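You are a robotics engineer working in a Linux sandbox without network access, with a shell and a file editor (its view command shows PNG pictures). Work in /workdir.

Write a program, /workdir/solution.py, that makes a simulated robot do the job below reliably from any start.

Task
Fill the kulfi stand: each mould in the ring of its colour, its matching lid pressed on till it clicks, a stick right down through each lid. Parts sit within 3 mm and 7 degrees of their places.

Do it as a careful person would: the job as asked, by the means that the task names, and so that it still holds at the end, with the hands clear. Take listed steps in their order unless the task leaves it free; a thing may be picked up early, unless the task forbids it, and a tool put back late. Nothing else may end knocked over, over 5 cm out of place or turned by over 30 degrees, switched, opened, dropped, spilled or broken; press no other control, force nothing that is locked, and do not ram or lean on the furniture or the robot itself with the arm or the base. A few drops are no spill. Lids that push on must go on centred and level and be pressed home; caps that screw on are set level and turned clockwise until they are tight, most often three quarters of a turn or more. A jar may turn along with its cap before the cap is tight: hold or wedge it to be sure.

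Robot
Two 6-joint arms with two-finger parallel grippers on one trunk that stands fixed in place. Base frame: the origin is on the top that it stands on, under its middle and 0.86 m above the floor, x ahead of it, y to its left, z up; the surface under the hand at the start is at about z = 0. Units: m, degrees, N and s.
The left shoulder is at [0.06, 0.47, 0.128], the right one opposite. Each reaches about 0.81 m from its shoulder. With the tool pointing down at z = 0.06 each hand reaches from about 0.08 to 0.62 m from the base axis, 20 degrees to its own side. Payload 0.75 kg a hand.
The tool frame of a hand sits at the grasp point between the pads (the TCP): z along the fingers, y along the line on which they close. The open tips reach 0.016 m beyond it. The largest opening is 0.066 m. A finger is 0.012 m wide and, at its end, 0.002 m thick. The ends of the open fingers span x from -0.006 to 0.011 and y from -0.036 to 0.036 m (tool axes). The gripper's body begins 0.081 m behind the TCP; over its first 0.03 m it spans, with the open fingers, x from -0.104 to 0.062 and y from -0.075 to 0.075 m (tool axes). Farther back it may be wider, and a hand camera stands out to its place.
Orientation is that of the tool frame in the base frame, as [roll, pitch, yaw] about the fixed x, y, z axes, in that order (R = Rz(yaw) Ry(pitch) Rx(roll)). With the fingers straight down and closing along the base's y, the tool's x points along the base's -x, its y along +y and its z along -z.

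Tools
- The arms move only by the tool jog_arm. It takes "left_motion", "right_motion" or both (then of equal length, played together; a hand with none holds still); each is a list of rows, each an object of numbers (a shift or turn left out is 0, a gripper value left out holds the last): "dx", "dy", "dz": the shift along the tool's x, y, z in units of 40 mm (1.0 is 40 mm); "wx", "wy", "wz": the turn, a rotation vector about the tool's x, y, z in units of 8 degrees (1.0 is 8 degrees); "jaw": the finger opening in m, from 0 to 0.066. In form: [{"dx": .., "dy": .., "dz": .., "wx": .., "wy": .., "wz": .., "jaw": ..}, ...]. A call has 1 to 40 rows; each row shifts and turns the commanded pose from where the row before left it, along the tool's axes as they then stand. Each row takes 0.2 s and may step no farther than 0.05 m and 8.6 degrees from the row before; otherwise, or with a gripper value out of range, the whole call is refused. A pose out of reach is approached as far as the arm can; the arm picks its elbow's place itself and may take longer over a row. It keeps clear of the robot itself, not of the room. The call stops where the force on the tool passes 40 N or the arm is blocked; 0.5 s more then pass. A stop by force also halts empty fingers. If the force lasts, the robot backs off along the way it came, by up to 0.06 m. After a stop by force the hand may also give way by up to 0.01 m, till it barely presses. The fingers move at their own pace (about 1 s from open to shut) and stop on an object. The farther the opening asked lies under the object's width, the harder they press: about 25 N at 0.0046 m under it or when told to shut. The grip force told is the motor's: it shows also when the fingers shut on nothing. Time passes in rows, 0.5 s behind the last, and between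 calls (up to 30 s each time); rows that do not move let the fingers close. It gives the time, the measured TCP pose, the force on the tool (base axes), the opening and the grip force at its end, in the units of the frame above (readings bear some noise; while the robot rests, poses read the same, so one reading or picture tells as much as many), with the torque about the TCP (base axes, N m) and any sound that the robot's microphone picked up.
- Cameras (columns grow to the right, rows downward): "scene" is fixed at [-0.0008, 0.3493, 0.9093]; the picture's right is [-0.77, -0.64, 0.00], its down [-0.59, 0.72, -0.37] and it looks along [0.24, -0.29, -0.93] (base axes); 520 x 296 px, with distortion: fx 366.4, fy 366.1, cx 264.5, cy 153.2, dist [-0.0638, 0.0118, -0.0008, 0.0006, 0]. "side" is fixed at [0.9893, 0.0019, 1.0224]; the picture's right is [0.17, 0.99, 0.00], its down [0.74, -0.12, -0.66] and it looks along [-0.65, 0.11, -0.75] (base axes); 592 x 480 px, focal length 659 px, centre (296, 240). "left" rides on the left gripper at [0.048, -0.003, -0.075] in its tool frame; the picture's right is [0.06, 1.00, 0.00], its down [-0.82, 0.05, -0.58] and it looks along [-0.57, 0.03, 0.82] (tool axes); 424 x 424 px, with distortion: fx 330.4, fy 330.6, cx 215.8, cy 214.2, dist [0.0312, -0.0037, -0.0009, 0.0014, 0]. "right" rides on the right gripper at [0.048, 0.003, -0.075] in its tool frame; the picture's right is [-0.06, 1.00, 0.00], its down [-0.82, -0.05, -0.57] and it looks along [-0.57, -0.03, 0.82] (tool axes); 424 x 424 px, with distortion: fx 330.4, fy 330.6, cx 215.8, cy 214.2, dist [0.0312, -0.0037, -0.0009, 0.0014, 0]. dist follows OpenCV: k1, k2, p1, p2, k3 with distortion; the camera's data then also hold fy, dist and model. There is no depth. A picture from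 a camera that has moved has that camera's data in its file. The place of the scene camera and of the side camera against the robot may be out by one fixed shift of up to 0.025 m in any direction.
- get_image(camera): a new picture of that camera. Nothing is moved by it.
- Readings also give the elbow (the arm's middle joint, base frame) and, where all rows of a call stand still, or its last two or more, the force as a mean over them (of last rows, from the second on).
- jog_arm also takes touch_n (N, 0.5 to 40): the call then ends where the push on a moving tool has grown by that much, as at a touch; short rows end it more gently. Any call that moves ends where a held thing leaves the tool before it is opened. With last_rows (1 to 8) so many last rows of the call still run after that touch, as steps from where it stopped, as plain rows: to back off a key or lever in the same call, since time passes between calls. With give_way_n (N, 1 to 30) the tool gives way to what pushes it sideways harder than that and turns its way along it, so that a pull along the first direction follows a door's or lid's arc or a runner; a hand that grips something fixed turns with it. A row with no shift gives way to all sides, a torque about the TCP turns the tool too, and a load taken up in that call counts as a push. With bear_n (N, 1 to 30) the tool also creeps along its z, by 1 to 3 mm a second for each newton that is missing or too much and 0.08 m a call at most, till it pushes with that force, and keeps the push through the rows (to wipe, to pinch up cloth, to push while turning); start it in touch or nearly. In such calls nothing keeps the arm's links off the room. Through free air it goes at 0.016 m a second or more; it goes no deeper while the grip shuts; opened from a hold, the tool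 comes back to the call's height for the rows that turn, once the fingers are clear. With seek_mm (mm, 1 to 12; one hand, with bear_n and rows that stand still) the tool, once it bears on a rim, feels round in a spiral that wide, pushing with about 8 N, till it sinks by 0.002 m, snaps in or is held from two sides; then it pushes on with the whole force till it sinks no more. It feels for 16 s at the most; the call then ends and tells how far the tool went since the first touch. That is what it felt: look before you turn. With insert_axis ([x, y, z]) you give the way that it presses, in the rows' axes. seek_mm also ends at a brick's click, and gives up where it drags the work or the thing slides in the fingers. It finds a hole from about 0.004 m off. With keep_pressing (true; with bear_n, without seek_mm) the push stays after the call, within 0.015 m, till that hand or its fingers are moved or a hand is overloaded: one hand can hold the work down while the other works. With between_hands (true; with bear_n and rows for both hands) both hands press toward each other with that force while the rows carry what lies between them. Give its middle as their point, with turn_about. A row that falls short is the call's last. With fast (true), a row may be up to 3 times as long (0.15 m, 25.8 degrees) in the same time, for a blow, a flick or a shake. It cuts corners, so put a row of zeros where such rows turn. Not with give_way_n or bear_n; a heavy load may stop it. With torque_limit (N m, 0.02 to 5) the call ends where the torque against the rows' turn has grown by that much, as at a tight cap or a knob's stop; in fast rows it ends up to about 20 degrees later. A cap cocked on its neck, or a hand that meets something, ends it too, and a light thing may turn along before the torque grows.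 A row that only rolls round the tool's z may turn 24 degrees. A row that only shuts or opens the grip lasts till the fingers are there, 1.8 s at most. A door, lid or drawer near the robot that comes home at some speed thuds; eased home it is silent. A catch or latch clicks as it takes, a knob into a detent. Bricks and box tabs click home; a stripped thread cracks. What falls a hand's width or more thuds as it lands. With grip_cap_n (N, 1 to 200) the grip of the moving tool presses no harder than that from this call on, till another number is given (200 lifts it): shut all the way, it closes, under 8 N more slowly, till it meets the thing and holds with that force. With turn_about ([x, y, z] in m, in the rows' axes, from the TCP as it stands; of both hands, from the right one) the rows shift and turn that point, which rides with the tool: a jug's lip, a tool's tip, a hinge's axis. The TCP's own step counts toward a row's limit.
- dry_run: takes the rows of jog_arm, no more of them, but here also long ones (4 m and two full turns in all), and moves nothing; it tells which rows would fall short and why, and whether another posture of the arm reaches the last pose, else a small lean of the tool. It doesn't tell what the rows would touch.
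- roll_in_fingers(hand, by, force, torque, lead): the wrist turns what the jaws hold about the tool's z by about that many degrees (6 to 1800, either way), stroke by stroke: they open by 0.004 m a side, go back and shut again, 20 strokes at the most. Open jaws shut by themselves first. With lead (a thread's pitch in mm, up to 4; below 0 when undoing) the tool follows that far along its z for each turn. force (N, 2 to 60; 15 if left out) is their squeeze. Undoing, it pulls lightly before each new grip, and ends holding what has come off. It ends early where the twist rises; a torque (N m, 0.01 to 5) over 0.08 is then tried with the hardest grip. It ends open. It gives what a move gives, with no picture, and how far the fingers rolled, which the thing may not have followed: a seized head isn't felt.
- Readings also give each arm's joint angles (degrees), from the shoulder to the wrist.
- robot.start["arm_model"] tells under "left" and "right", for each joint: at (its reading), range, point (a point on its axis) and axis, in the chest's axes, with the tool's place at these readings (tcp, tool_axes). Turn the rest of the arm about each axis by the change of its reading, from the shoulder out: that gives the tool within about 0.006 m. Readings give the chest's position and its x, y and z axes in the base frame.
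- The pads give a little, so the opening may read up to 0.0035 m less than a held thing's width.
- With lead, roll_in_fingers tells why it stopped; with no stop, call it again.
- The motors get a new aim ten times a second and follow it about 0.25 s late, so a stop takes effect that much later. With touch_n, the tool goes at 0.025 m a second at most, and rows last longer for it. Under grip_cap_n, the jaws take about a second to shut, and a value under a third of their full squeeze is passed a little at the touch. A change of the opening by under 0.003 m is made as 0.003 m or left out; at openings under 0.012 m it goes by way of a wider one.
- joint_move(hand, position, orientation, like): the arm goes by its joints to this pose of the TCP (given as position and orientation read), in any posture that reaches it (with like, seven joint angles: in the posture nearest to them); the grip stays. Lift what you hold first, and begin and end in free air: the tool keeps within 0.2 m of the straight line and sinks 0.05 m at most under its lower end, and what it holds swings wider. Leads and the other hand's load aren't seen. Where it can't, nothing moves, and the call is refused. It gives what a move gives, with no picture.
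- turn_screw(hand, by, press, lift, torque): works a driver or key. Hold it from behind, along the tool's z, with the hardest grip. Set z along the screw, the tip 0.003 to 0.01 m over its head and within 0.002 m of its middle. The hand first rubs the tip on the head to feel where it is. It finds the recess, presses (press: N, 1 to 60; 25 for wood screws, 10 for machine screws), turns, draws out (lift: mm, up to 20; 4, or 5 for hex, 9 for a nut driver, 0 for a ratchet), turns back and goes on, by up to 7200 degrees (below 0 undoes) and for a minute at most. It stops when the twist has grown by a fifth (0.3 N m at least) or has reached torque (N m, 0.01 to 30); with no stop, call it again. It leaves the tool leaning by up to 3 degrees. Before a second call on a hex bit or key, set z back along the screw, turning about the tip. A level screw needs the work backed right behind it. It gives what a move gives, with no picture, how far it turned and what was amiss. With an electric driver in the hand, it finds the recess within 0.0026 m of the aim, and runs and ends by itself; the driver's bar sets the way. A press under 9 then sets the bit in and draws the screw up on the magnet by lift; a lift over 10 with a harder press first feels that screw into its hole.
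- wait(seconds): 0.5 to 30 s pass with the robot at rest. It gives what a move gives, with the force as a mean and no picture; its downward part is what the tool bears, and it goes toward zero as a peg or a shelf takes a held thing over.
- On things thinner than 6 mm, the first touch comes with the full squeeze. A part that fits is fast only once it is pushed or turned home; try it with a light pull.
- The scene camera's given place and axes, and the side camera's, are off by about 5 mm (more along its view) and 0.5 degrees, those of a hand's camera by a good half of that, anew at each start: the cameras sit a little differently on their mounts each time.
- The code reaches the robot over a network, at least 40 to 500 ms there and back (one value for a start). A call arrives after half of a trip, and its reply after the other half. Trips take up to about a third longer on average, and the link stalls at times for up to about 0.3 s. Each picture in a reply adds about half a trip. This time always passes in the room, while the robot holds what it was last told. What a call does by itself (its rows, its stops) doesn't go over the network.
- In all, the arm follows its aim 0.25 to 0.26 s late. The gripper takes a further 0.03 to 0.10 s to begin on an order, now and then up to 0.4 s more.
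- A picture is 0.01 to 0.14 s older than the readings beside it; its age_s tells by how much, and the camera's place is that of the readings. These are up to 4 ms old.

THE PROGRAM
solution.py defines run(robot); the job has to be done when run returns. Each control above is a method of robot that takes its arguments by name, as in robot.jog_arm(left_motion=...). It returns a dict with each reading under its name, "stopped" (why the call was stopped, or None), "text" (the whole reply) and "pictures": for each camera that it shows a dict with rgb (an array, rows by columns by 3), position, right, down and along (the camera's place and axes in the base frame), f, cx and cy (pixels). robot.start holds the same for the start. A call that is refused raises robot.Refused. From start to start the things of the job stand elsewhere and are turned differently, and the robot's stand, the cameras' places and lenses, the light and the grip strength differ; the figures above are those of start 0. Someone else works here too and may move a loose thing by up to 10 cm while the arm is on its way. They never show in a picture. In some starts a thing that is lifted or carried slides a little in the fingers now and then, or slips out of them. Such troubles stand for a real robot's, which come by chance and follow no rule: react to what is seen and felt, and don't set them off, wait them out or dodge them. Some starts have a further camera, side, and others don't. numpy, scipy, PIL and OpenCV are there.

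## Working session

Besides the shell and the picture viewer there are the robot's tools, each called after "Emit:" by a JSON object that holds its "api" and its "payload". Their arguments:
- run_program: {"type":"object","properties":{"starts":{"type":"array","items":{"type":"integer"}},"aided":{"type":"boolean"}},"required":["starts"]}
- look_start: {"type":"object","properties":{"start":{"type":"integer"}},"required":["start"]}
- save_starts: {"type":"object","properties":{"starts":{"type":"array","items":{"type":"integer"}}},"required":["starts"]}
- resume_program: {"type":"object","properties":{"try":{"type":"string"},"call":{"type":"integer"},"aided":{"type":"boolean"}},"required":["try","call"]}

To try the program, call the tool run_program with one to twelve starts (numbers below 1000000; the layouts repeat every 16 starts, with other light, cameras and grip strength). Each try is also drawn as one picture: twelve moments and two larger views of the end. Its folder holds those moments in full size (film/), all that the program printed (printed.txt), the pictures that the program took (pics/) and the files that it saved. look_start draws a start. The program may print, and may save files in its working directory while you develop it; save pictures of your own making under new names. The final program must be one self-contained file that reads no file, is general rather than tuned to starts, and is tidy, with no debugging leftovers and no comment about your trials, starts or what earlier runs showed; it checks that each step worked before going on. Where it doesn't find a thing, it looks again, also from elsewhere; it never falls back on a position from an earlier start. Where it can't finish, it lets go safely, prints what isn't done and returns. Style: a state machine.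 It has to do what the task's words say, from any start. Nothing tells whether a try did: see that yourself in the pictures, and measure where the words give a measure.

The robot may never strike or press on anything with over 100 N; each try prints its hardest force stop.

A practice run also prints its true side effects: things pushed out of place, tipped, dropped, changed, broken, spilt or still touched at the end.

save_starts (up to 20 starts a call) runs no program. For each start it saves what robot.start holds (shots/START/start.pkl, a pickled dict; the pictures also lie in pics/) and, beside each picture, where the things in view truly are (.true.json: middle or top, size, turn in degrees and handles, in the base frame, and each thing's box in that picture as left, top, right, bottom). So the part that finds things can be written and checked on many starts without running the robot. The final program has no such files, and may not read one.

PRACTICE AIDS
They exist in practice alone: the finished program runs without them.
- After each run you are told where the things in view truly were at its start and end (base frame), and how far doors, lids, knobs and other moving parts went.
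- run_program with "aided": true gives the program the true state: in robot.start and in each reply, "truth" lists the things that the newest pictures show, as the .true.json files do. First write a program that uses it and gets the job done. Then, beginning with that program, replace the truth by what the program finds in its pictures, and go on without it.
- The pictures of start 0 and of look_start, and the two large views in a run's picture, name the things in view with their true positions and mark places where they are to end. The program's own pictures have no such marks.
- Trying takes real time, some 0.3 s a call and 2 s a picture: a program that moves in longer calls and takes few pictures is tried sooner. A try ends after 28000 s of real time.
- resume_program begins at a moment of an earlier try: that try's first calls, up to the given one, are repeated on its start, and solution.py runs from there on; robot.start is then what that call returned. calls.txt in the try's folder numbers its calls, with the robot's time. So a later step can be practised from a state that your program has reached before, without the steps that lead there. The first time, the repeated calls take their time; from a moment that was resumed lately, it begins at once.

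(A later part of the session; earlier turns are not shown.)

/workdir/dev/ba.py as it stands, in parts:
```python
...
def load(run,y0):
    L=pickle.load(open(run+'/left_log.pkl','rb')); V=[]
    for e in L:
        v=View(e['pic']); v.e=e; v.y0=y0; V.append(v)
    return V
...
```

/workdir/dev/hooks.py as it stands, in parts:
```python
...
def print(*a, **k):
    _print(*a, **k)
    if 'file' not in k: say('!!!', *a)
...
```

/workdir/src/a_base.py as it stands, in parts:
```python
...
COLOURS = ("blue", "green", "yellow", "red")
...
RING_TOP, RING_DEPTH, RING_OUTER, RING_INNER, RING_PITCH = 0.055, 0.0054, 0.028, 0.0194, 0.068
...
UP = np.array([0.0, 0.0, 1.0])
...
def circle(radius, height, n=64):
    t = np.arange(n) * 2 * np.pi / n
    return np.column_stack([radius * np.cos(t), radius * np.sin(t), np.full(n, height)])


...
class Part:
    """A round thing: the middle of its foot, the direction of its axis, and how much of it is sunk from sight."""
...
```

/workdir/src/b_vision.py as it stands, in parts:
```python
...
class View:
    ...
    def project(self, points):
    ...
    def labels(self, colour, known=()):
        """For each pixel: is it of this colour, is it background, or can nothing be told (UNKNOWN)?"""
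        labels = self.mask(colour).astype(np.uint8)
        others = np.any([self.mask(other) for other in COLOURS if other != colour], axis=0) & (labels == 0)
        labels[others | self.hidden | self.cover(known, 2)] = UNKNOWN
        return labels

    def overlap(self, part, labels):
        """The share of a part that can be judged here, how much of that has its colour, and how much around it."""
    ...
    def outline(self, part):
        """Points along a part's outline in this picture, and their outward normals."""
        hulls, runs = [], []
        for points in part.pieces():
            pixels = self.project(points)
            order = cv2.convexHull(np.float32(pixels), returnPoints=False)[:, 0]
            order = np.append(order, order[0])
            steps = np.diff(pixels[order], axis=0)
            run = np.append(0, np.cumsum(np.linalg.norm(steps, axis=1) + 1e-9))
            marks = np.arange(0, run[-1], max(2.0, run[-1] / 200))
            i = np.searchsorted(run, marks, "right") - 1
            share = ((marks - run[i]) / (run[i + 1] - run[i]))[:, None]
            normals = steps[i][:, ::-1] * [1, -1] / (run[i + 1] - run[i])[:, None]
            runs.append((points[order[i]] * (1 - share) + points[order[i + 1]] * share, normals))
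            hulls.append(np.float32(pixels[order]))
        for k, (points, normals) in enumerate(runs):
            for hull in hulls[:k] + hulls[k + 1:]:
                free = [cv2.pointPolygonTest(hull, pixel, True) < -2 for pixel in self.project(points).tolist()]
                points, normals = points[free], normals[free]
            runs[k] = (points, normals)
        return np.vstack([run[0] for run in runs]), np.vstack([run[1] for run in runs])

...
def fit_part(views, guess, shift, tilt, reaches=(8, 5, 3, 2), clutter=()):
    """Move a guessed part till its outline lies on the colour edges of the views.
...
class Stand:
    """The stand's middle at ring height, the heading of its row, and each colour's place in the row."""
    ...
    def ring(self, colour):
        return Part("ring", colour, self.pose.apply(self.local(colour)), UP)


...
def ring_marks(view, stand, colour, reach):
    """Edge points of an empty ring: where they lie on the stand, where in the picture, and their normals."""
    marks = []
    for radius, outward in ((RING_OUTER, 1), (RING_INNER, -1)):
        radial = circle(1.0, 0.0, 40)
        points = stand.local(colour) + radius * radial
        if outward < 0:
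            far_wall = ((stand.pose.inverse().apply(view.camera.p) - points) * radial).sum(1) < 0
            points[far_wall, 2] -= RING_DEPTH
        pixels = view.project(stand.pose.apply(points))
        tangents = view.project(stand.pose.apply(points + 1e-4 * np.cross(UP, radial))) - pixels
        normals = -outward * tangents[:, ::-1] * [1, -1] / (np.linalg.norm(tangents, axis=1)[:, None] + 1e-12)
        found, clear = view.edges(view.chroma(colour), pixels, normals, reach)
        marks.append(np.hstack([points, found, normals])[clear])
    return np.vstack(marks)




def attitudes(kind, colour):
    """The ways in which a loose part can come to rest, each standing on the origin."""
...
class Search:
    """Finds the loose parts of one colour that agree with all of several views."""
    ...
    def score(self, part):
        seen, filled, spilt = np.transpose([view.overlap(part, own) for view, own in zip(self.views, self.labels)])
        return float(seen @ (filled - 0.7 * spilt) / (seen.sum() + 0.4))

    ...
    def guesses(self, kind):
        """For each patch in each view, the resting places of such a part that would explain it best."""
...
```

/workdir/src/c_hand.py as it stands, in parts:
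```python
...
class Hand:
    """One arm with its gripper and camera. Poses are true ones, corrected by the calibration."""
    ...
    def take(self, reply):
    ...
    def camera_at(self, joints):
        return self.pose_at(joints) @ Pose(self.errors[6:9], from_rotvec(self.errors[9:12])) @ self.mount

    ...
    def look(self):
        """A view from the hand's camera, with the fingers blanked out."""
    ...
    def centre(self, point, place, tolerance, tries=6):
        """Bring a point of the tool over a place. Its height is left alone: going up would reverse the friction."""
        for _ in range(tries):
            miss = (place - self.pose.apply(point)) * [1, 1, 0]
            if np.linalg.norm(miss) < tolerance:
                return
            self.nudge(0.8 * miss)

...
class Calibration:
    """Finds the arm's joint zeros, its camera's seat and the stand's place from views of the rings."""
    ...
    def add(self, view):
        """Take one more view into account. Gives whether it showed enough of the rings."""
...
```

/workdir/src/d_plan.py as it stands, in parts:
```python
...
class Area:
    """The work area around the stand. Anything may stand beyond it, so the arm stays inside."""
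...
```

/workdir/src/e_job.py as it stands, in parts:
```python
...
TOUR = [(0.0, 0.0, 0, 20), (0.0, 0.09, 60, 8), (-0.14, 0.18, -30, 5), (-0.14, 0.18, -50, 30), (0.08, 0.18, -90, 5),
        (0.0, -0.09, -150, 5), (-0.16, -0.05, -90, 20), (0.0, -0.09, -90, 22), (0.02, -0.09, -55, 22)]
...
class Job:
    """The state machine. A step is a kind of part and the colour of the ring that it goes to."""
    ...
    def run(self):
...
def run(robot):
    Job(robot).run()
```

```bash
cd /workdir && cat src/e_job.py; cat dev/hooks.py
```

```text
# ------------------------------------------------------------------------------------------ job

KINDS = ("mould", "lid", "stick")
DEPTH = {"mould": MOULD_DEPTH, "lid": LID_DEPTH, "stick": STICK_DEPTH}
HOVER = 0.025
MOST_TRIES = 6

# Where the camera looks, from the stand's middle (away from the robot, and to the worker's side),
# then which way it looks and how far off the vertical.
TOUR = [(0.0, 0.0, 0, 20), (0.0, 0.09, 60, 8), (-0.14, 0.18, -30, 5), (-0.14, 0.18, -50, 30), (0.08, 0.18, -90, 5),
        (0.0, -0.09, -150, 5), (-0.16, -0.05, -90, 20), (0.0, -0.09, -90, 22), (0.02, -0.09, -55, 22)]


class State(Enum):
    PREPARE = auto()
    SURVEY = auto()
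    CHOOSE = auto()
    APPROACH = auto()
    GRIP = auto()
    CARRY = auto()
    SET_DOWN = auto()
    CHECK = auto()
    PRESS = auto()
    RECOVER = auto()
    FINISH = auto()
    END = auto()


class Job:
    """The state machine. A step is a kind of part and the colour of the ring that it goes to."""

    def __init__(self, robot):
        self.robot = robot
        self.hand = self.stand = self.area = self.calibration = None
        self.loose, self.holders = [], []
        self.seated, self.clicked, self.tries = {}, set(), Counter()
        self.step = self.part = self.grip = self.held = self.release = self.spot = None
        self.surveyed = False

    def run(self):
        handlers = {State.PREPARE: self.prepare, State.SURVEY: self.survey, State.CHOOSE: self.choose,
                    State.APPROACH: self.approach, State.GRIP: self.take, State.CARRY: self.carry,
                    State.SET_DOWN: self.set_down, State.CHECK: self.check, State.PRESS: self.press,
                    State.RECOVER: self.recover, State.FINISH: self.finish}
        state, setbacks = State.PREPARE, 0
        while state is not State.END:
            try:
                state = handlers[state]()
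            except (Setback, self.robot.Refused) as reason:
                print(f"{state.name.lower()}: {reason}")
                setbacks += 1
                hopeless = self.area is None or setbacks > 30
                state = State.END if state is State.FINISH else State.FINISH if hopeless else State.RECOVER
        missing = [f"the {kind} at the {colour} ring" for kind in KINDS for colour in COLOURS
                   if not self.done((kind, colour))]
        print("Not done: " + ", ".join(missing) if missing else "The stand is filled.")

    # ------------------------------------------------------------------------ what is known

    def done(self, step):
        return step in self.seated and (step[0] != "lid" or step in self.clicked)

    def below(self, step):
        """The ring and the parts that a step's part goes onto."""
        kind, colour = step
        return [self.stand.ring(colour)] + [self.seated.get((other, colour)) for other in KINDS[:KINDS.index(kind)]]

    def mouth(self, step):
        base = self.below(step)[-1]
        return base.at(base.height)

    def seat(self, step):
        """The step's part as it is to end."""
        kind, colour = step
        return Part(kind, "wood" if kind == "stick" else colour, self.mouth(step) - DEPTH[kind] * UP, UP,
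                    0.0 if kind == "lid" else DEPTH[kind])

    def in_place(self, part, step):
        seat = self.seat(step)
        mark = part.at(DEPTH[part.kind]) - seat.at(DEPTH[part.kind])
        return np.hypot(*mark[:2]) < 0.003 and part.tilt < 5 and mark[2] < (0.0042 if part.kind == "lid" else 0.0025)

    def alike(self, part):
        """The known things that share a part's colour."""
        rings = [self.stand.ring(colour) for colour in COLOURS]
        return [other for other in rings + self.loose + list(self.seated.values())
                if other.colour == part.colour and other.kind != part.kind]

    def planner(self, spare=()):
        parts = [part for part in self.loose + list(self.seated.values()) if part not in spare]
        return Planner(self.hand, self.area, parts, self.holders)

    def travel(self, pose, jaw=None):
        self.hand.glide(self.planner().route(pose, self.hand.gap if jaw is None else jaw, self.held), jaw)

    def look_at(self, point, distance, heading, slant):
        pose = self.planner().viewpoint(point, distance, heading, slant, self.held)
        if pose is None:
            raise Setback("no place to look from")
        self.travel(pose, OPEN if self.held is None else None)
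        return self.hand.look()

    def examine(self, views, step):
        """The step's part, if the views show it in or on its seat."""
        seat = self.seat(step)
        search = Search(views, seat.colour, [part for part in self.below(step) if part.kind != "mould"], self.area)
        guess = max((replace(seat.shifted(rise * UP), sunk=max(seat.sunk - rise, 0.0))
                     for rise in np.arange(0, DEPTH[seat.kind], 0.006)), key=search.score)
        shift = (0.0007, 0.0007, 0.004) if seat.kind == "stick" else (0.003, 0.003, 0.001)
        fit = fit_part(views, guess, shift, 1.0 if seat.kind == "stick" else 4.0, (10, 7, 4, 3, 2),
                       [part for part in self.below(step) if part.colour == seat.colour])
        return fit.part if fit.quality > 0.5 and search.score(fit.part) > 0.3 else None

    # ------------------------------------------------------------------------------- states

    def prepare(self):
        """Find the stand, choose the arm that is nearer to it, and send the other one out of the way."""
        hands = [Hand(self.robot, side) for side in ("left", "right")]
        self.stand = first_stand(self.robot, hands)
        self.hand, idle = sorted(hands, key=lambda hand: flat_distance(hand.chain.shoulder, self.stand.centre))
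        park(idle)
        self.area, self.calibration = Area(self.stand), Calibration(self.hand, self.stand)
        return State.SURVEY

    def survey(self):
        """Look over the whole work area, and find out anew what is seated and where the rest lies."""
        views, side = [], self.hand.chain.sign
        swing = 25 * ((self.tries["survey"] + 1) % 3 - 1)
        self.tries["survey"] += 1
        for across, along, heading, slant in TOUR:
            point = self.area.pose.apply([across, along * side, 0.04])
            views.append(self.look_at(point, 0.32, (heading + swing) * side, slant))
            if not self.seated:
                self.calibration.add(views[-1])
        self.area = Area(self.stand)
        self.loose = []
        for colour in COLOURS:
            self.review(views, colour)
        for colour in (*COLOURS, "wood"):
            known = [part for part in self.loose + list(self.seated.values()) if part.colour == colour]
            wanted = [kind for kind in KINDS for ring in COLOURS
                      if colour == ("wood" if kind == "stick" else ring)]
            for part in known:
                wanted.remove(part.kind)
            search = Search(views, colour, known + [self.stand.ring(colour)] if colour in COLOURS else known, self.area)
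            while wanted and (part := search.find(set(wanted))):
                wanted.remove(part.kind)
                self.loose.append(part)
        for part in self.loose:
            self.area.take_in(part)
        self.holders = self.holders or [part.foot for part in self.loose if part.kind == "stick" and part.tilt < 10]
        self.surveyed = True
        return State.CHOOSE

    def review(self, views, colour):
        """Settle what the views show at one ring."""
        for kind in KINDS:
            step = (kind, colour)
            if step in self.seated:
                part = self.seated[step]
                seen, filled, _ = np.transpose([view.overlap(part, view.labels(part.colour)) for view in views])
                if seen @ filled >= 0.5 * seen.sum():
                    continue
                for lost in KINDS[KINDS.index(kind):]:
                    self.seated.pop((lost, colour), None)
                    self.clicked.discard((lost, colour))
            part = self.examine(views, step) if self.tries[step] else None
            if part is not None and self.in_place(part, step):
                self.seated[step] = part
                continue
            self.loose += [] if part is None else [part]
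            return

    def choose(self):
        """Take up the next step: all moulds first, upright ones before lying ones, then lids, then sticks."""
        for kind in KINDS:
            steps = [(kind, colour) for colour in COLOURS if not self.done((kind, colour))
                     and self.tries[kind, colour] < MOST_TRIES
                     and all(self.done((other, colour)) for other in KINDS[:KINDS.index(kind)])]
            pairs = [(step, part) for step in steps
                     for part in ([self.seated[step]] if step in self.seated else self.loose)
                     if part.kind == kind and part.colour in ("wood", step[1])]
            if pairs:
                self.step, self.part = min(pairs, key=self.urgency)
                self.tries[self.step] += 1
                self.surveyed = False
                return State.PRESS if self.step in self.seated else State.APPROACH
            if steps:
                self.tries.update(steps * 2)
                return State.SURVEY
        return State.FINISH if self.surveyed else State.SURVEY

    def urgency(self, pair):
        step, part = pair
        return (self.tries[step] // 2, part.tilt > 45, flat_distance(self.mouth(step), self.hand.chain.shoulder),
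                -flat_distance(part.foot, self.hand.chain.shoulder))

    def approach(self):
        """Plan a grip, go to it, and see that the part is still there."""
        part, seat = self.part, self.seat(self.step)
        planner = self.planner([part, *self.below(self.step)])
        self.grip, self.spot = planner.errand(part, seat, DEPTH[part.kind] + HOVER)
        self.travel(backed_off(self.grip), OPEN)
        view = self.hand.look()
        if not self.still_there(view, part):
            return State.SURVEY
        fit = fit_part([view], part, (0.002, 0.002, 0.0007), 1.5, (12, 8, 5, 3, 2), self.alike(part))
        if fit.quality > 0.6:
            self.loose[self.loose.index(part)] = self.part = fit.part
            self.grip = grip_pose(fit.part, turn_onto(part.axis, fit.part.axis) @ self.grip.R) or self.grip
        return State.GRIP

    def still_there(self, view, part):
        seen, filled, _ = view.overlap(part, view.labels(part.colour))
        return seen < 0.15 or filled > (0.5 if part.kind == "stick" else 0.7)

    def take(self):
        """Close in on the part, grip it and lift it."""
        hand, part, handling = self.hand, self.part, HANDLING[self.part.kind]
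        hand.line(backed_off(self.grip, 0.028), 0.015)
        if not self.still_there(hand.look(), part):
            raise Setback(f"the {part.name} is no longer there")
        hand.line(self.grip, 0.008, handling.opening)
        hand.centre(GRIP_POINT, self.grip.apply(GRIP_POINT), 0.0015, 2)
        hand.jaws(0.0, handling.force)
        if not handling.hold[0] < hand.gap < handling.hold[1]:
            raise Setback(f"the {part.name} is not between the fingers")
        held = part.carried(hand.pose.inverse())
        self.held = replace(held, foot=held.foot * [1, 0, 1], axis=unit(held.axis * [1, 0, 1]), sunk=0.0)
        self.loose.remove(part)
        hand.line(hand.pose.shifted(max(handling.lift, part.sunk + 0.015) * UP), 0.012)
        return State.CARRY

    def measure_held(self, view):
        """How the part lies in the fingers, as this view shows it."""
        pose, handling = self.hand.pose, HANDLING[self.held.kind]
        if not handling.hold[0] < self.hand.gap < handling.hold[1]:
            raise Setback(f"the {self.held.name} has left the fingers")
        guess = self.held.carried(pose)
        fits = [fit_part([view], guess, shift, tilt, reaches, self.alike(guess))
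                for shift, tilt, reaches in ((0.0015, 3, (8, 5, 3, 2)), (0.005, 10, (30, 20, 12, 8, 5, 3, 2)))]
        fit = max(fits, key=lambda fit: fit.quality + 0.1 * (fit is fits[0]))
        return fit.part.carried(pose.inverse()) if fit.quality > 0.5 else self.held

    def carry(self):
        """Bring the part beside its goal, where one view shows both."""
        goal = self.spot or self.seat(self.step)
        rise = HOVER + (0.0 if self.spot else DEPTH[goal.kind])
        cost, self.release = self.planner(self.below(self.step)).release(self.held, goal, rise)
        if cost == np.inf:
            raise Setback(f"the {goal.name} cannot be set down as it is held")
        hover = self.release.shifted(rise * UP)
        aside = hover.shifted(0.06 * unit(hover.R[:, 0] * [1, 1, 0]) + 0.01 * UP)
        self.travel(aside if self.planner().strain([aside], self.hand.gap, self.held, free=True) < np.inf else hover)
        view = self.hand.look()
        self.held = self.measure_held(view)
        self.release = pose_for(self.held, goal, self.release.R)
        return State.SET_DOWN

    def set_down(self):
        """Centre the part over its goal, let it down and let go."""
        hand, held, goal = self.hand, self.held, self.spot or self.seat(self.step)
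        depth = 0.0 if self.spot else DEPTH[goal.kind]
        self.travel(self.release.shifted((depth + HOVER) * UP))
        hand.line(self.release.shifted((depth + 0.004) * UP), 0.008)
        seen = self.measure_held(hand.look())
        hand.centre(held.foot, goal.foot, 0.0006 if goal.kind != "mould" else 0.0012)
        for height in sorted({max(depth - 0.007, 0.0), 0.0}, reverse=True):
            if hand.lower(held.foot, goal.foot[2] + height + 0.001 * (goal.kind == "lid")) > 0.004:
                break
        hand.jaws(HANDLING[goal.kind].opening)
        self.held = None
        hand.line(backed_off(hand.pose, 0.04), 0.015)
        if self.spot:
            self.loose.append(self.spot)
            return State.SURVEY
        self.seated[self.step] = goal
        return State.CHECK

    def check(self):
        """Look at the part that has just been set down or pressed."""
        seat = self.seat(self.step)
        heading = heading_of(-self.hand.pose.R[:, 0])
        view = self.look_at(seat.at(seat.height - 0.01), 0.18, heading, 38)
        part = self.examine([view], self.step)
        if part is None or not self.in_place(part, self.step):
            self.loose.append(self.seated.pop(self.step))
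            self.clicked.discard(self.step)
            return State.SURVEY
        self.seated[self.step] = part
        return State.CHOOSE if self.done(self.step) else State.PRESS

    def press(self):
        """Press a lid with a fingertip on each side of its boss, harder and harder till it clicks."""
        hand, lid = self.hand, self.seated[self.step]
        poses = self.planner([lid, *self.below(self.step)]).grips(replace(lid, axis=UP), 0)
        if not poses:
            raise Setback(f"the {lid.name} cannot be reached")
        pose = poses[0][1]
        self.travel(pose.shifted(0.03 * UP), 0.028)
        hand.line(pose.shifted(0.002 * UP), 0.008)
        hand.centre(GRIP_POINT, pose.apply(GRIP_POINT), 0.001, 3)
        hand.lower(GRIP_POINT, pose.apply(GRIP_POINT)[2] - 0.002, 0.002)
        rest = hand.aimed
        for force in range(6, 35, 4):
            hand.push(rest, force)
            if hand.reply.get("heard") or hand.force[2] > 31:
                break
        self.clicked.add(self.step)
        hand.follow([rest])
        hand.line(hand.pose.shifted(0.04 * UP), 0.015)
        return State.CHECK

    def recover(self):
        """After a setback: go on with a part that is still held, else let go, draw back and look anew."""
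        hand = self.hand
        hold = (0, 0) if self.held is None else HANDLING[self.held.kind].hold
        self.tries[self.step] += self.held is not None
        if hold[0] < hand.gap < hold[1] and self.tries[self.step] < MOST_TRIES:
            hand.line(hand.pose.shifted(0.03 * UP), 0.015)
            return State.CARRY
        self.held = None
        hand.jaws(min(hand.gap + 0.025, OPEN))
        hand.glide(joint_path([hand.joints, hand.raised(hand.joints, 0.06)]))
        return State.SURVEY

    def finish(self):
        if self.area is not None:
            self.travel(self.planner().viewpoint(self.stand.centre, 0.32, 0, 30))
        return State.END


def park(hand):
    """Lift a hand and take it to its own side, high over everything."""
    target = Pose(np.array([0.3, 0.46 * hand.chain.sign, 0.3]), aim(0))
    lifted = hand.raised(hand.joints, max(0.27 - hand.pose.p[2], 0.0))
    hand.glide(joint_path([hand.joints, lifted, hand.joints_for(target)]))


def first_stand(robot, hands):
    """Look for the stand: from the fixed cameras, again with the arms out of the way, then from the hands."""
    def views():
        fixed = [name for name in ("scene", "side") if name in robot.start["pictures"]]
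        for name in fixed:
            yield View(robot.start["pictures"][name], camera_pose(robot.start["pictures"][name]))
        for hand in hands:
            park(hand)
        for name in fixed:
            picture = robot.get_image(camera=name)["pictures"][name]
            yield View(picture, camera_pose(picture))
        for hand in hands:
            for y, heading in ((0.4, -30), (0.3, -60), (0.15, -30), (0.1, -90)):
                pose = Pose(np.array([0.25, y * hand.chain.sign, 0.28]), aim(heading * hand.chain.sign, -10))
                hand.glide(joint_path([hand.joints, hand.joints_for(pose)]))
                yield hand.look()
            park(hand)

    for view in views():
        if (stand := find_stand(view)) is not None:
            return stand
    raise Setback("the stand was not found")


def run(robot):
    Job(robot).run()


# ---- development hooks (never part of the final program)
import pickle as _pk, time as _tm, traceback as _tb
np.set_printoptions(linewidth=220, suppress=True, precision=1)
class _Rec:
    def __init__(s, robot):
        s.r = robot; s.start = robot.start; s.Refused = robot.Refused; s.log = [('start', {}, robot.start)]; s.f = open('log.txt', 'w'); s.clock = 0
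    def __getattr__(s, n):
        def call(**k):
            r = getattr(s.r, n)(**k); s.log.append((n, k, {a: b for a, b in r.items() if a != 'text'})); s.clock = r.get('clock', s.clock)
            ex = {a: b for a, b in r.items() if not a.startswith(('left_', 'right_', 'chest', 'clock', 'text', 'truth', 'pictures', 'left joints', 'right joints', 'taken')) and b is not None}
            if ex: say('   #', n, ex)
            return r
        return call
RB = JOB = None
def say(*a):
    if RB: print(f'{len(RB.log)-1:3d} {RB.clock:4.0f}', *a, file=RB.f); RB.f.flush()
def _pr(p): return 'None' if p is None else f'{p.name} mid {p.middle*1000} ax {p.axis*57.3}'
def _true(p):
    r = next((r for n, k, r in RB.log[::-1] if n == 'get_image'), RB.start)
    name = {'mould': f'{p.colour} kulfi mould', 'lid': f'{p.colour} mould lid', 'stick': 'kulfi stick'}.get(p.kind)
    ts = [t for t in r.get('truth', []) if t['name'] == name]
    if not ts or JOB.stand is None: return ''
    off = np.append(JOB.stand.centre[:2] - [0.32, round(JOB.stand.centre[1] * 20) / 20], 0)
    t = min(ts, key=lambda t: np.linalg.norm(t['centre'] - p.middle))
    return f"| err {(p.middle - off - t['centre'])*1000} tilt {p.tilt:.0f}/{t['tilt']}"
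def _annotate(view, parts, tag, scale=2):
    im = cv2.resize(view.rgb[..., ::-1].astype(np.uint8), None, fx=scale, fy=scale, interpolation=cv2.INTER_CUBIC)
    for c in cv2.findContours(cv2.resize(view.hidden.astype(np.uint8), None, fx=scale, fy=scale), cv2.RETR_LIST, cv2.CHAIN_APPROX_NONE)[0]: cv2.drawContours(im, [c], 0, (90, 90, 90), 1)
    for p in parts:
        if p is None or ((p.middle - view.camera.p) @ view.camera.R[:, 2]) < 0.02: continue
        for q in view.project(view.outline(p)[0])[::2]: cv2.circle(im, tuple(np.round(((q + 0.5) * scale - 0.5) * 8).astype(int).tolist()), 8, (255, 255, 255), -1, cv2.LINE_AA, 3)
    cv2.putText(im, f'{view.n} {tag}', (8, 28), 0, 0.9, (0, 255, 255), 2)
    cv2.imwrite(f'a{view.n:03d}_{tag}.jpg', im)
_STATE = ['']; _VIEWS = []
def _wrap(cls, name, after):
    f = getattr(cls, name)
    def g(self, *a, **k):
        r = f(self, *a, **k); after(self, r, *a, **k); return r
    setattr(cls, name, g)
def _looked(h, v): v.n = len(RB.log) - 1; _VIEWS.append(v); del _VIEWS[:-12]
_wrap(Hand, 'look', _looked)
def _pose(P):
    z = P.R[:, 2]; hd = heading_of(np.cross(P.R[:, 1], UP)); return f"{P.p*1000} hd {hd:.0f} ln {np.degrees(np.arctan2(z@toward(hd),-z[2])):.0f}"
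def _moved(h, r, path, jaw=None, **o):
    if h is JOB.hand: say('     mv', len(path), _pose(h.pose), 'lead', (h.pose_at(h.aimed).p - h.pose.p) * 1000, 'F', h.force, 'gap %.1f' % (h.gap * 1000), 'q', np.degrees(h.joints).round().astype(int).tolist() if len(path) > 8 else '')
_wrap(Hand, 'follow', _moved)
_wrap(Hand, 'lower', lambda h, r, point, height, *a: say('    lowered: left %.1f' % (r * 1000), 'point', h.pose.apply(point) * 1000))
_wrap(Hand, 'centre', lambda h, r, point, place, *a: say('    centred: miss', (h.pose.apply(point) - place) * 1000))
_wrap(Calibration, 'add', lambda c, r, v: say('    cal', r, 'err %.2f' % c.error if c.views else '', np.degrees(c.hand.errors[:6]), c.hand.errors[6:9] * 1000, 'z %.1f' % (c.hand.errors[12] * 1e3), c.stand.centre * 1000, '%.2f' % c.stand.heading))
_fit_part = fit_part
def fit_part(views, guess, *a, **k):
    f = _fit_part(views, guess, *a, **k)
    if len(views) == 1:
        say('    fit', _pr(f.part), 'moved', (f.part.middle - guess.middle) * 1000, 'seen %.2f q %.2f' % (f.seen, f.quality), _true(f.part)); _annotate(views[0], [f.part], _STATE[0])
    return f
def _still(j, r, view, part):
    say('    still', r, np.array(view.overlap(part, view.labels(part.colour))) * 100)
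    if not r or _STATE[0] == 'take': _annotate(view, [part], _STATE[0])
_wrap(Job, 'still_there', _still)
def _state(name):
    f = getattr(Job, name)
    def g(self):
        _STATE[0] = name; t = _tm.process_time()
        if name != 'choose': say(name.upper(), self.step, self.tries[self.step])
        r = f(self)
        if name == 'survey':
            for p in self.loose: say('  loose', _pr(p), _true(p))
            say('  seated', [k for k in self.seated], 'cpu %.1f' % (_tm.process_time() - t))
            for v in _VIEWS[-len(TOUR):]: _annotate(v, self.loose + list(self.seated.values()), 'survey')
        return r
    setattr(Job, name, g)
for _n in ('prepare', 'survey', 'choose', 'approach', 'take', 'carry', 'set_down', 'check', 'press', 'recover', 'finish'): _state(_n)
_print = print
def print(*a, **k):
    _print(*a, **k)
    if 'file' not in k: say('!!!', *a)
def run(robot):
    global RB, JOB
    RB = _Rec(robot); JOB = Job(RB)
    try: JOB.run()
    except Exception: say(_tb.format_exc()); raise
    finally: _pk.dump(RB.log, open('log.pkl', 'wb'))
```

```bash
cd /workdir && cat dev/exp.py dev/layouts.py dev/mont.py; ls runs; ls runs/009_start12; cat runs/009_start12/log.txt | cut -c1-220 | head -90
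```

```text
import sys, pickle, time
for f in ('a_base','b_vision','c_hand','d_plan','e_job'): exec(compile(open(f'/workdir/src/{f}.py').read(),f,'exec'),globals())
np.set_printoptions(linewidth=220,suppress=True,precision=2)
class Rec:
    def __init__(s,robot): s.r=robot; s.start=robot.start; s.Refused=robot.Refused; s.log=[('start',{},robot.start)]; s.f=open('log.txt','w')
    def __getattr__(s,n):
        def call(**k):
            r=getattr(s.r,n)(**k); s.log.append((n,k,r))
            ex={a:b for a,b in r.items() if not a.startswith(('left_','right_','chest','clock','text','truth','pictures','left joints','right joints','taken')) and b is not None}
            if ex: s.say('   #',len(s.log)-1,n,ex)
            return r
        return call
    def say(s,*a): print(*a,file=s.f); s.f.flush()
    def save(s): pickle.dump(s.log,open('log.pkl','wb'))
def setup(robot):
    rb=Rec(robot); H=Hand(rb,'left'); O=Hand(rb,'right')
    if O.pose.p[1]>-0.3:
        O.line(O.pose.shifted([0,0,0.06])); O.line(Pose(np.array([0.33,-0.35,0.28]),aim(0)))
    st=[t for t in robot.start['truth'] if t['name']=='kulfi stick'][0]['centre'][1]+0.2243
    S=Stand(np.array([0.325,st+0.01,RING_TOP]),90,dict(zip(COLOURS,[-1.5,-.5,.5,1.5]))); C=Calibration(H,S)
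    for hd,ln,d in((0,0,0.27),(-90,-15,0.22),(-160,0,0.24),(-50,18,0.22),(80,-15,0.22),(30,10,0.2)):
        R=aim(hd,ln); cam=Pose(np.zeros(3),R)@H.mount; look=R@unit([-0.4,0,0.92]); p=S.centre-d*look-cam.p
        H.glide(joint_path(H.joints,H.joints_for(Pose(p,R)))); t=time.time(); ok=C.add(H.look())
        rb.say('cal',ok,p*1000,'err %.2f'%C.error,np.degrees(H.errors[:6]),H.errors[6:9]*1000,'z %.1f'%(H.errors[12]*1e3),S.centre*1000,'%.2f'%S.heading,'%.1fs'%(time.time()-t))
    return rb,H,S,C
def truth(rb,name):
    for n,k,r in rb.log[::-1]:
        for t in r.get('truth',[]):
            if t['name']==name: return t
def st(rb,H,tag,T=None):
    r=H.reply; rb.say(f'{len(rb.log)-1:3d} {tag:14s}',H.pose.p*1000,'' if T is None else (H.pose.p-T.p)*1000,'F',H.force,'gap',r['left_finger_gap'],r['left_gripper_force'],'lead',(H.pose_at(H.aimed).p-H.pose.p)*1000)
def pr(f): return f'{f.part.name} foot {f.part.foot*1000} axis {f.part.axis*57.3} seen {f.seen:.2f} q {f.quality:.2f}'
def annotate(view,parts,name,scale=2):
    im=cv2.resize(view.rgb[...,::-1].astype(np.uint8),None,fx=scale,fy=scale,interpolation=cv2.INTER_CUBIC)
    for c in cv2.findContours(cv2.resize(view.hidden.astype(np.uint8),None,fx=scale,fy=scale),cv2.RETR_LIST,cv2.CHAIN_APPROX_NONE)[0]: cv2.drawContours(im,[c],0,(90,90,90),1)
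    for p in parts:
        for q in view.project(view.outline(p)[0])[::2]: cv2.circle(im,tuple(np.round(((q+0.5)*scale-0.5)*8).astype(int).tolist()),8,(255,255,255),-1,cv2.LINE_AA,3)
    cv2.imwrite(name+'.png',im)
from exp import *
import json
def things(i):
    T={}
    for c in('scene','side','left','right'):
        for t in json.load(open(f'/workdir/shots/{i}/pics/000_{c}.true.json'))['things']: T[(t['name'],tuple(t['centre']))]=t
    return list(T.values())
def layout(i,mouth=180):
    s=pickle.load(open(f'/workdir/shots/{i}/start.pkl','rb')); parts=[]; T=things(i)
    y0=round([t for t in T if t['name']=='kulfi stick'][0]['centre'][1]+.224,2)
    for t in T:
        w=t['name'].split(); c=np.array(t['centre'])
        if t['name'].endswith('kulfi mould'):
            ax=UP if t['tilt']<45 else unit(toward(mouth if np.isscalar(mouth) else mouth.get((i,w[0]),180))+0.1*UP); parts.append(Part('mould',w[0],c-ax*.0375,ax))
        elif t['name'].endswith('mould lid'):
            ax=rot_y(np.radians(t['tilt']))@UP; parts.append(Part('lid',w[0],c-ax*.0115,ax))
    parts+=[Part('stick','wood',np.array([x,y0-.224,.008]),UP,HOLDER_DEPTH) for x in(.236,.296,.356,.416)]
    S=Stand(np.array([.32,y0,RING_TOP]),90,dict(zip(COLOURS,[-1.5,-.5,.5,1.5])))
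    class R: start=s
    return s,Hand(R,'left'),S,parts
import cv2, numpy as np, sys
def mont(files, cols, scale=1.0):
    ims=[cv2.imread(f) for f in files]
    ims=[cv2.resize(i,None,fx=scale,fy=scale,interpolation=cv2.INTER_CUBIC if scale>1 else cv2.INTER_AREA) for i in ims]
    h=max(i.shape[0] for i in ims); w=max(i.shape[1] for i in ims)
    rows=(len(ims)+cols-1)//cols
    out=np.zeros((rows*h,cols*w,3),np.uint8)
    for k,i in enumerate(ims):
        r,c=divmod(k,cols); out[r*h:r*h+i.shape[0],c*w:c*w+i.shape[1]]=i
        cv2.putText(out,files[k].split('/')[-1][:-4] if 'shots' not in files[k] else files[k].split('/')[1],(c*w+3,r*h+14),0,0.5,(0,255,255),1)
    return out
if __name__=='__main__':
    cv2.imwrite(sys.argv[1],mont(sys.argv[4:],int(sys.argv[2]),float(sys.argv[3])))
002_start0
003_start0
003_start10
003_start12
004_start12
005_start10
006_start12
007_start10
008_start12
009_start12
a003_survey.jpg
a005_survey.jpg
a007_survey.jpg
a009_survey.jpg
a011_survey.jpg
a013_survey.jpg
a015_survey.jpg
a017_survey.jpg
a019_survey.jpg
a021_approach.jpg
a023_take.jpg
calls.txt
film
film.png
log.pkl
log.txt
pics
printed.txt
solution.py
  0    0 PREPARE None 0
  1    7 SURVEY None 0
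  2   11      mv 19 [245.4 218.9 257.2] hd -0 ln -8 lead [-1.4 -2.7  2.2] F [-2.2  1.5 -1.7] gap 66.0 q [50, -6, 91, 6, 100, 51]
  3   11     cal True err 0.14 [-0.  -0.  -0.   1.9  0.5 -0. ] [ 0.   0.  -0.3] z 0.3 [313.5 199.1  55. ] -89.15
  4   16      mv 11 [303.3 284.7 268.3] hd 60 ln -20 lead [-2.9  0.3  3.1] F [ 3.8 -1.6  2.1] gap 66.0 q [24, -10, 96, 19, 96, 86]
  5   16     cal True err 0.11 [-0.   0.1 -0.   1.7  0.2 -0.6] [-0.9 -0.4 -0.7] z 0.3 [316.8 197.2  55. ] -89.69
  6   22      mv 22 [163.8 404.  270. ] hd -30 ln -23 lead [0.4 2.1 0.6] F [ 2.3 -1.3  0.4] gap 66.0 q [31, -30, 113, -1, 120, 2]
  7   22     cal True err 0.13 [-0.   0.1 -0.1  1.6  0.5 -1.5] [-0.1  0.2 -0.1] z 0.5 [315.5 196.7  55. ] -90.44
  8   26      mv 10 [129.7 452.  259.1] hd -50 ln -8 lead [ 1.2  2.6 -1.1] F [ 1.1 -0.8  2. ] gap 66.0 q [24, -50, 123, -5, 114, -25]
  9   26     cal True err 0.14 [-0.   0.4 -0.2  1.5  0.4 -1.6] [ 0.5  0.9 -0.9] z 0.7 [315.8 196.9  55. ] -90.60
 10   32      mv 24 [400.1 409.7 268.3] hd -90 ln -24 lead [2.4 0.8 2.7] F [-4.2  2.4 -1.3] gap 66.0 q [22, 2, 83, -24, 103, -70]
 11   32     cal True err 0.16 [-0.   0.1  0.3  1.4  0.2 -1.4] [ 0.7  0.1 -0.9] z 2.2 [315.8 197.8  55. ] -90.40
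 12   37      mv 17 [330.9 128.4 267.3] hd -150 ln -24 lead [ 0.8 -0.5  3.6] F [-2.   5.  -2.5] gap 66.0 q [62, 15, 66, -26, 99, -91]
 13   37     cal True err 0.15 [-0.   0.2  0.2  1.4  0.2 -1.4] [ 0.8  0.1 -1. ] z 2.2 [315.8 197.8  55. ] -90.43
 14   42      mv 19 [163.5 239.5 258. ] hd -90 ln -9 lead [-4.6  1.5  2.3] F [ 2.8 -3.5  1.1] gap 66.0 q [69, -15, 101, -5, 102, -21]
 15   42     cal False err 0.15 [-0.   0.2  0.2  1.4  0.2 -1.4] [ 0.8  0.1 -1. ] z 2.2 [315.8 197.8  55. ] -90.43
 16   46      mv 10 [320.2 207.  255.5] hd -90 ln -7 lead [ 2.8 -0.7  1. ] F [-2.6  2.9 -2.5] gap 66.0 q [48, 5, 78, -6, 101, -41]
 17   46     cal True err 0.16 [-0.   0.2  0.2  1.4  0.2 -1.4] [ 1.  -0.1 -1.2] z 1.9 [315.9 197.9  55. ] -90.42
 18   50      mv 11 [294.5 192.6 253.4] hd -56 ln -7 lead [-3.7  1.8  5.7] F [ 3.4 -3.5  1.8] gap 66.0 q [50, 5, 79, -2, 102, -4]
 19   50     cal True err 0.15 [-0.   0.2  0.2  1.4  0.2 -1.4] [ 0.9 -0.  -1.1] z 2.1 [315.9 197.9  55. ] -90.42
 19   50   loose blue mould mid [216.3 243.7  47.3] ax [ 0.1 -0.3 57.3] | err [0.4 0.7 1.3] tilt 0/0
 19   50   loose blue lid mid [408.1 306.4  24.3] ax [15.2 -2.8 55.2] | err [ 2.2 -0.5  4.3] tilt 16/0
 19   50   loose green lid mid [262.9 414.6  24.6] ax [ 9.2 12.9 55.1] | err [2.  1.7 4.6] tilt 16/0
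 19   50   loose yellow mould mid [188.7 345.6  47.4] ax [ 0.5  0.2 57.3] | err [0.8 0.7 1.4] tilt 0/0
 19   50   loose yellow lid mid [452.1  91.2  23.9] ax [13.5 -8.8 55. ] | err [ 0.2 -1.7  3.9] tilt 16/0
 19   50   loose red lid mid [353.7 412.8  24.6] ax [16.1  0.4 55. ] | err [ 2.8 -0.1  4.6] tilt 16/0
 19   50   loose red mould mid [202.2 120.   47.5] ax [ -0.3   0.  -57.3] | err [-1.7 -6.9  1.5] tilt 180/0
 19   50   loose stick mid [411.6 -29.7  60.4] ax [ 0.3  0.1 57.3] | err [-0.3 -2.6 -1.6] tilt 0/1
 19   50   loose stick mid [351.2 -27.6  60.4] ax [ 0.4  0.  57.3] | err [-0.7 -1.6 -1.6] tilt 0/1
 19   50   loose stick mid [230.9 -25.4  61.5] ax [ 0.1 -0.1 57.3] | err [-1.   0.6 -0.5] tilt 0/1
 19   50   loose stick mid [291.  -25.9  61.2] ax [ 0.3  0.  57.3] | err [-0.9  0.2 -0.8] tilt 0/1
 19   50   seated [] cpu 7.2
 19   50 APPROACH ('mould', 'yellow') 1
 20   62      mv 20 [191.4 344.2 152.9] hd -41 ln -0 lead [-0.4  1.1 -1.2] F [ 1.7 -1.9  0.9] gap 66.0 q [43, -33, 134, -1, 78, 3]
 21   62     still True [100.   74.8   3.6]
 21   62     fit yellow mould mid [188.6 346.1  47. ] ax [ 0.5 -0.2 57.3] moved [-0.1  0.5 -0.4] seen 1.00 q 0.99 | err [0.7 1.1 1. ] tilt 1/0
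 21   62 TAKE ('mould', 'yellow') 1
 22   64      mv 5 [191.6 343.9 108.5] hd -41 ln -0 lead [-1.6  0.7 -2. ] F [0.  0.2 1.8] gap 66.0 q 
 23   64     still True [100.   76.5   2.2]
 24   67      mv 5 [190.7 344.   80.6] hd -41 ln -0 lead [-1.1  0.9 -2. ] F [0.4 0.1 1.2] gap 66.0 q 
 24   67     centred: miss [-0.5 -0.1  0.1]
 25   70      mv 1 [190.  344.4  79.1] hd -41 ln -1 lead [-0.7  0.5 -0.4] F [-0.6 -0.4  1.6] gap 40.4 q 
 26   72      mv 6 [190.9 344.7 128.5] hd -42 ln -1 lead [ 0.4 -1.3  4.7] F [-0.6  0.3 -2.1] gap 40.4 q 
 26   72 CARRY ('mould', 'yellow') 1
 27   75      mv 10 [274.2 271.9 158.4] hd -45 ln -1 lead [2.6 0.7 2.2] F [-2.2  2.6 -0.6] gap 40.4 q [43, -11, 115, -1, 76, 0]
 28   75 Traceback (most recent call last):
  File "solution.py", line 1460, in run
    try: JOB.run()
         ~~~~~~~^^
  File "solution.py", line 1061, in run
    state = handlers[state]()
  File "solution.py", line 1445, in g
    r = f(self)
  File "solution.py", line 1269, in carry
    self.held = self.measure_held(view)
                ~~~~~~~~~~~~~~~~~^^^^^^
  File "solution.py", line 1253, in measure_held
    fits = [fit_part([view], guess, shift, tilt, reaches, self.alike(guess))
            ~~~~~~~~^^^^^^^^^^^^^^^^^^^^^^^^^^^^^^^^^^^^^^^^^^^^^^^^^^^^^^^^
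  File "solution.py", line 1432, in fit_part
    f = _fit_part(views, guess, *a, **k)
  File "solution.py", line 409, in fit_part
    points, normals = view.outline(guess.carried(motion(x)))
                      ~~~~~~~~~~~~^^^^^^^^^^^^^^^^^^^^^^^^^^
  File "solution.py", line 350, in outline
    share = ((marks - run[i]) / (run[i + 1] - run[i]))[:, None]
                                 ~~~^^^^^^^
IndexError: index 67 is out of bounds for axis 0 with size 67
```

```bash
cd /workdir && python3 - <<'P'
import re
s=open('src/b_vision.py').read()
s=s.replace('''            marks = np.arange(0, run[-1], max(2.0, run[-1] / 200))
''','''            marks = np.linspace(0, run[-1], int(np.clip(run[-1] / 2, 4, 200)), endpoint=False)
''')
s=s.replace("    return np.vstack(marks)\n\n\n\n\ndef attitudes","    return np.vstack(marks)\n\n\ndef attitudes")
open('src/b_vision.py','w').write(s)
P
cat > dev/replay.py <<'P'
from exp import *
class Replay:
    """Feeds the tour pictures of a logged run to a fresh Job."""
    class Refused(Exception): pass
def tour(run, first=0):
    log=pickle.load(open(f'/workdir/runs/{run}/log.pkl','rb'))
    R=Replay(); R.start=log[0][2]; J=Job(R)
    J.hand=H=Hand(R,'left'); views=[]; truth={}
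    y0=None
    pics=[]
    for n,k,r in log[1:]:
        if 'left_position' in r: H.take(r)
        if n=='get_image' and k['camera']=='left':
            R.get_image=lambda camera,r=r: r
            pics.append((H.look(),r))
            if len(pics)==len(TOUR): break
    for v,r in pics:
        for t in r.get('truth',[]): truth[t['name'] if t['name']!='kulfi stick' else 'stick %.2f'%t['centre'][0]]=t
    y0=round([t for n,t in truth.items() if n.startswith('stick')][0]['centre'][1]+.224,2)
    J.stand=Stand(np.array([0.32,y0,RING_TOP]),90,dict(zip(COLOURS,[-1.5,-.5,.5,1.5]))); J.area=Area(J.stand); J.calibration=Calibration(H,J.stand)
    views=[v for v,r in pics]
    for v in views: J.calibration.add(v)
    for v in views: v.camera=H.camera_at(v.joints)
    J.area=Area(J.stand); J.off=np.append(J.stand.centre[:2]-[0.32,y0],0)
    return J,views,truth,log
def true_of(J,truth,p):
    name={'mould':f'{p.colour} kulfi mould','lid':f'{p.colour} mould lid','stick':'kulfi stick'}[p.kind]
    ts=[t for t in truth.values() if t['name']==name]
    if not ts: return ''
    t=min(ts,key=lambda t:np.linalg.norm(t['centre']-p.middle))
    return f"err {(p.middle-J.off-t['centre'])*1000} tilt {p.tilt:.0f}/{t['tilt']}"
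P
cat > /tmp/t1.py <<'P'
import sys; sys.path.insert(0,'/workdir/dev')
from replay import *
J,views,truth,log=tour('009_start12')
for n,t in truth.items(): print(n,t['centre'],t.get('tilt'),t.get('size'))
for colour in ('blue','green'):
  S=Search(views,colour,[J.stand.ring(colour)],J.area)
  for kind in ('lid','mould'):
    for g in sorted(S.guesses(kind),key=S.score,reverse=True)[:5]:
        f=fit_part(views,g,(0.008,0.008,0.004),12,(10,7,4,3,2),S.known)
        print(colour,kind,'guess',g.middle*1000,'%.0f'%g.tilt,'%.2f'%S.score(g),'->',f.part.middle*1000,f.part.axis*57.3,'q %.2f'%f.quality,'%.2f'%S.score(f.part))
P
python3 /tmp/t1.py
```

```text
red kulfi mould [0.208, 0.129, 0.046] 0 [0.044, 0.043, 0.075]
stick 0.24 [0.236, -0.024, 0.062] 1 [0.014, 0.014, 0.108]
yellow kulfi mould [0.192, 0.347, 0.046] 0 [0.044, 0.043, 0.075]
stick 0.30 [0.296, -0.024, 0.062] 1 [0.014, 0.014, 0.108]
green kulfi mould [0.179, 0.015, 0.046] 0 [0.044, 0.043, 0.075]
stick 0.36 [0.356, -0.024, 0.062] 1 [0.014, 0.014, 0.108]
blue kulfi mould [0.22, 0.245, 0.046] 0 [0.044, 0.043, 0.075]
stick 0.42 [0.416, -0.025, 0.062] 1 [0.014, 0.014, 0.108]
red mould lid [0.355, 0.415, 0.02] 0 [0.051, 0.051, 0.023]
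yellow mould lid [0.456, 0.095, 0.02] 0 [0.051, 0.051, 0.023]
green mould lid [0.265, 0.415, 0.02] 0 [0.051, 0.051, 0.023]
blue mould lid [0.41, 0.309, 0.02] 0 [0.051, 0.051, 0.023]
kulfi stand [0.32, 0.2, 0.032] 0 [0.284, 0.068, 0.047]
spice box lid [0.3, -0.53, 0.072] 0 [0.208, 0.208, 0.034]
grey parts board [0.325, 0.2, 0.024] 0 [0.52, 0.3, 0.048]
round spice box [0.3, -0.53, 0.028] 0 [0.2, 0.196, 0.055]
peanut meal bowl [0.2, -0.34, 0.019] 0 [0.084, 0.084, 0.038]
rolling pin [0.35, 0.535, 0.019] 0 [0.038, 0.34, 0.037]
lime press lever [0.655, 0.38, 0.307] None None
blue lid guess [407.28 306.28  17.5 ] 0 0.89 -> [408.07 306.41  24.35] [15.22 -2.59 55.18] q 0.87 0.79
blue lid guess [407.62 305.88  17.5 ] 0 0.88 -> [408.07 306.4   24.35] [15.21 -2.65 55.18] q 0.87 0.79
blue lid guess [406.75 306.88  17.5 ] 0 0.87 -> [408.08 306.41  24.35] [15.22 -2.6  55.18] q 0.87 0.79
blue lid guess [406.46 305.59  17.5 ] 0 0.87 -> [408.08 306.4   24.34] [15.16 -2.78 55.19] q 0.87 0.79
blue lid guess [408.51 305.64  17.5 ] 0 0.85 -> [408.08 306.41  24.35] [15.22 -2.6  55.18] q 0.87 0.79
blue mould guess [216.61 247.47  43.5 ] 0 0.61 -> [216.29 243.67  47.29] [ 0.11 -0.28 57.3 ] q 0.99 0.92
blue mould guess [223.87 240.55  43.5 ] 0 0.53 -> [216.29 243.67  47.29] [ 0.11 -0.28 57.3 ] q 0.99 0.92
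blue mould guess [224.93 239.95  43.52] 180 0.49 -> [222.4  240.09  48.56] [ -2.28  -3.22 -57.16] q 0.21 0.55
blue mould guess [224.06 233.11  43.52] 180 0.47 -> [221.2  237.21  46.96] [ -1.03  -0.05 -57.29] q 0.20 0.54
blue mould guess [398.53 303.27  43.52] 180 0.46 -> [395.61 303.16  56.2 ] [ 11.89   7.36 -55.57] q 0.32 0.40
green lid guess [263.   413.54  17.5 ] 0 0.86 -> [262.91 414.58  24.57] [ 9.01 13.   55.07] q 0.84 0.81
green lid guess [262.98 413.24  17.5 ] 0 0.86 -> [262.91 414.57  24.6 ] [ 9.08 12.97 55.07] q 0.83 0.81
green lid guess [261.88 414.35  17.5 ] 0 0.85 -> [262.87 414.6   24.59] [ 8.85 13.27 55.03] q 0.84 0.81
green lid guess [260.74 413.47  17.51] 180 0.79 -> [261.28 412.45  14.56] [ -9.59 -12.13 -55.17] q 0.85 0.81
green lid guess [262.6  411.36  17.51] 180 0.76 -> [261.27 412.44  14.6 ] [ -9.41 -12.27 -55.17] q 0.85 0.81
green mould guess [254.25 413.27  43.52] 180 0.48 -> [257.32 413.5   46.28] [ 15.09   3.84 -55.15] q 0.43 0.51
green mould guess [ 439.59 -193.73   24.16] 84 0.47 -> [ 441.89 -183.81   21.43] [57.26  1.71 -1.48] q 0.20 0.55
green mould guess [ 444.56 -193.73   24.16] 84 0.47 -> [ 445.17 -183.28   21.01] [-56.07  -3.21  11.36] q 0.21 0.53
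green mould guess [174.64  -0.31  43.5 ] 0 0.45 -> [173.64  14.2   47.68] [ 0.39 -0.14 57.3 ] q 1.00 0.76
green mould guess [ 444.23 -194.98   24.16] 84 0.45 -> [ 453.16 -195.75   25.73] [-54.28  18.11   2.97] q 0.17 0.50
```

```bash
cd /workdir && cat > /tmp/t2.py <<'P'
import sys; sys.path.insert(0,'/workdir/dev')
from replay import *
J,views,truth,log=tour('009_start12')
tiles=[]
def crop(v,parts,c,half=45,s=4):
    q=v.project(c); x0,y0=np.int32(q)-half
    M=np.array([[s,0,-s*x0+ (s-1)/2],[0,s,-s*y0+(s-1)/2]],float)
    im=cv2.warpAffine(v.rgb[...,::-1].astype(np.uint8),M,(2*half*s,)*2,flags=cv2.INTER_CUBIC)
    for p,col in parts:
        for u in v.project(v.outline(p)[0])[::2]: cv2.circle(im,tuple(np.round((M@np.append(u,1))*8).astype(int).tolist()),8,col,-1,cv2.LINE_AA,3)
    return im
for colour in('blue','green'):
    t=truth[f'{colour} mould lid']; P=Part('lid',colour,np.array(t['centre'])+J.off-[0,0,.0115],UP)
    f=fit_part(views,P,(0.008,0.008,0.004),12,(10,7,4,3,2)); g=fit_part(views,P,(0.008,0.008,0.004),12,(3,2)); h=fit_part(views,P,(0.008,0.008,0.004),0.1,(10,7,4,3,2))
    print(pr(f)); print(pr(g)); print(pr(h))
    for v in views:
        if v.overlap(P,v.labels(colour))[0]>0.8: tiles.append(crop(v,[(f.part,(255,255,255)),(h.part,(0,0,255))],P.middle))
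tiles=tiles[:8]
while len(tiles)%4: tiles.append(tiles[0]*0)
cv2.imwrite('/tmp/m.png',np.vstack([np.hstack(tiles[i:i+4]) for i in range(0,len(tiles),4)]))
P
python3 /tmp/t2.py
```

```text
blue lid foot [405.   306.95  13.4 ] axis [15.16 -2.84 55.19] seen 0.56 q 0.87
blue lid foot [406.56 306.29   8.31] axis [-0.66 -0.55 57.29] seen 0.57 q 0.82
blue lid foot [406.49 306.24   8.35] axis [-0.  -0.  57.3] seen 0.57 q 0.81
green lid foot [261.05 411.95  13.74] axis [ 9.16 12.87 55.08] seen 0.27 q 0.83
green lid foot [262.23 413.44   9.31] axis [-0.7  -1.16 57.28] seen 0.26 q 0.85
green lid foot [262.14 413.29   9.35] axis [-0.  -0.  57.3] seen 0.27 q 0.85
```

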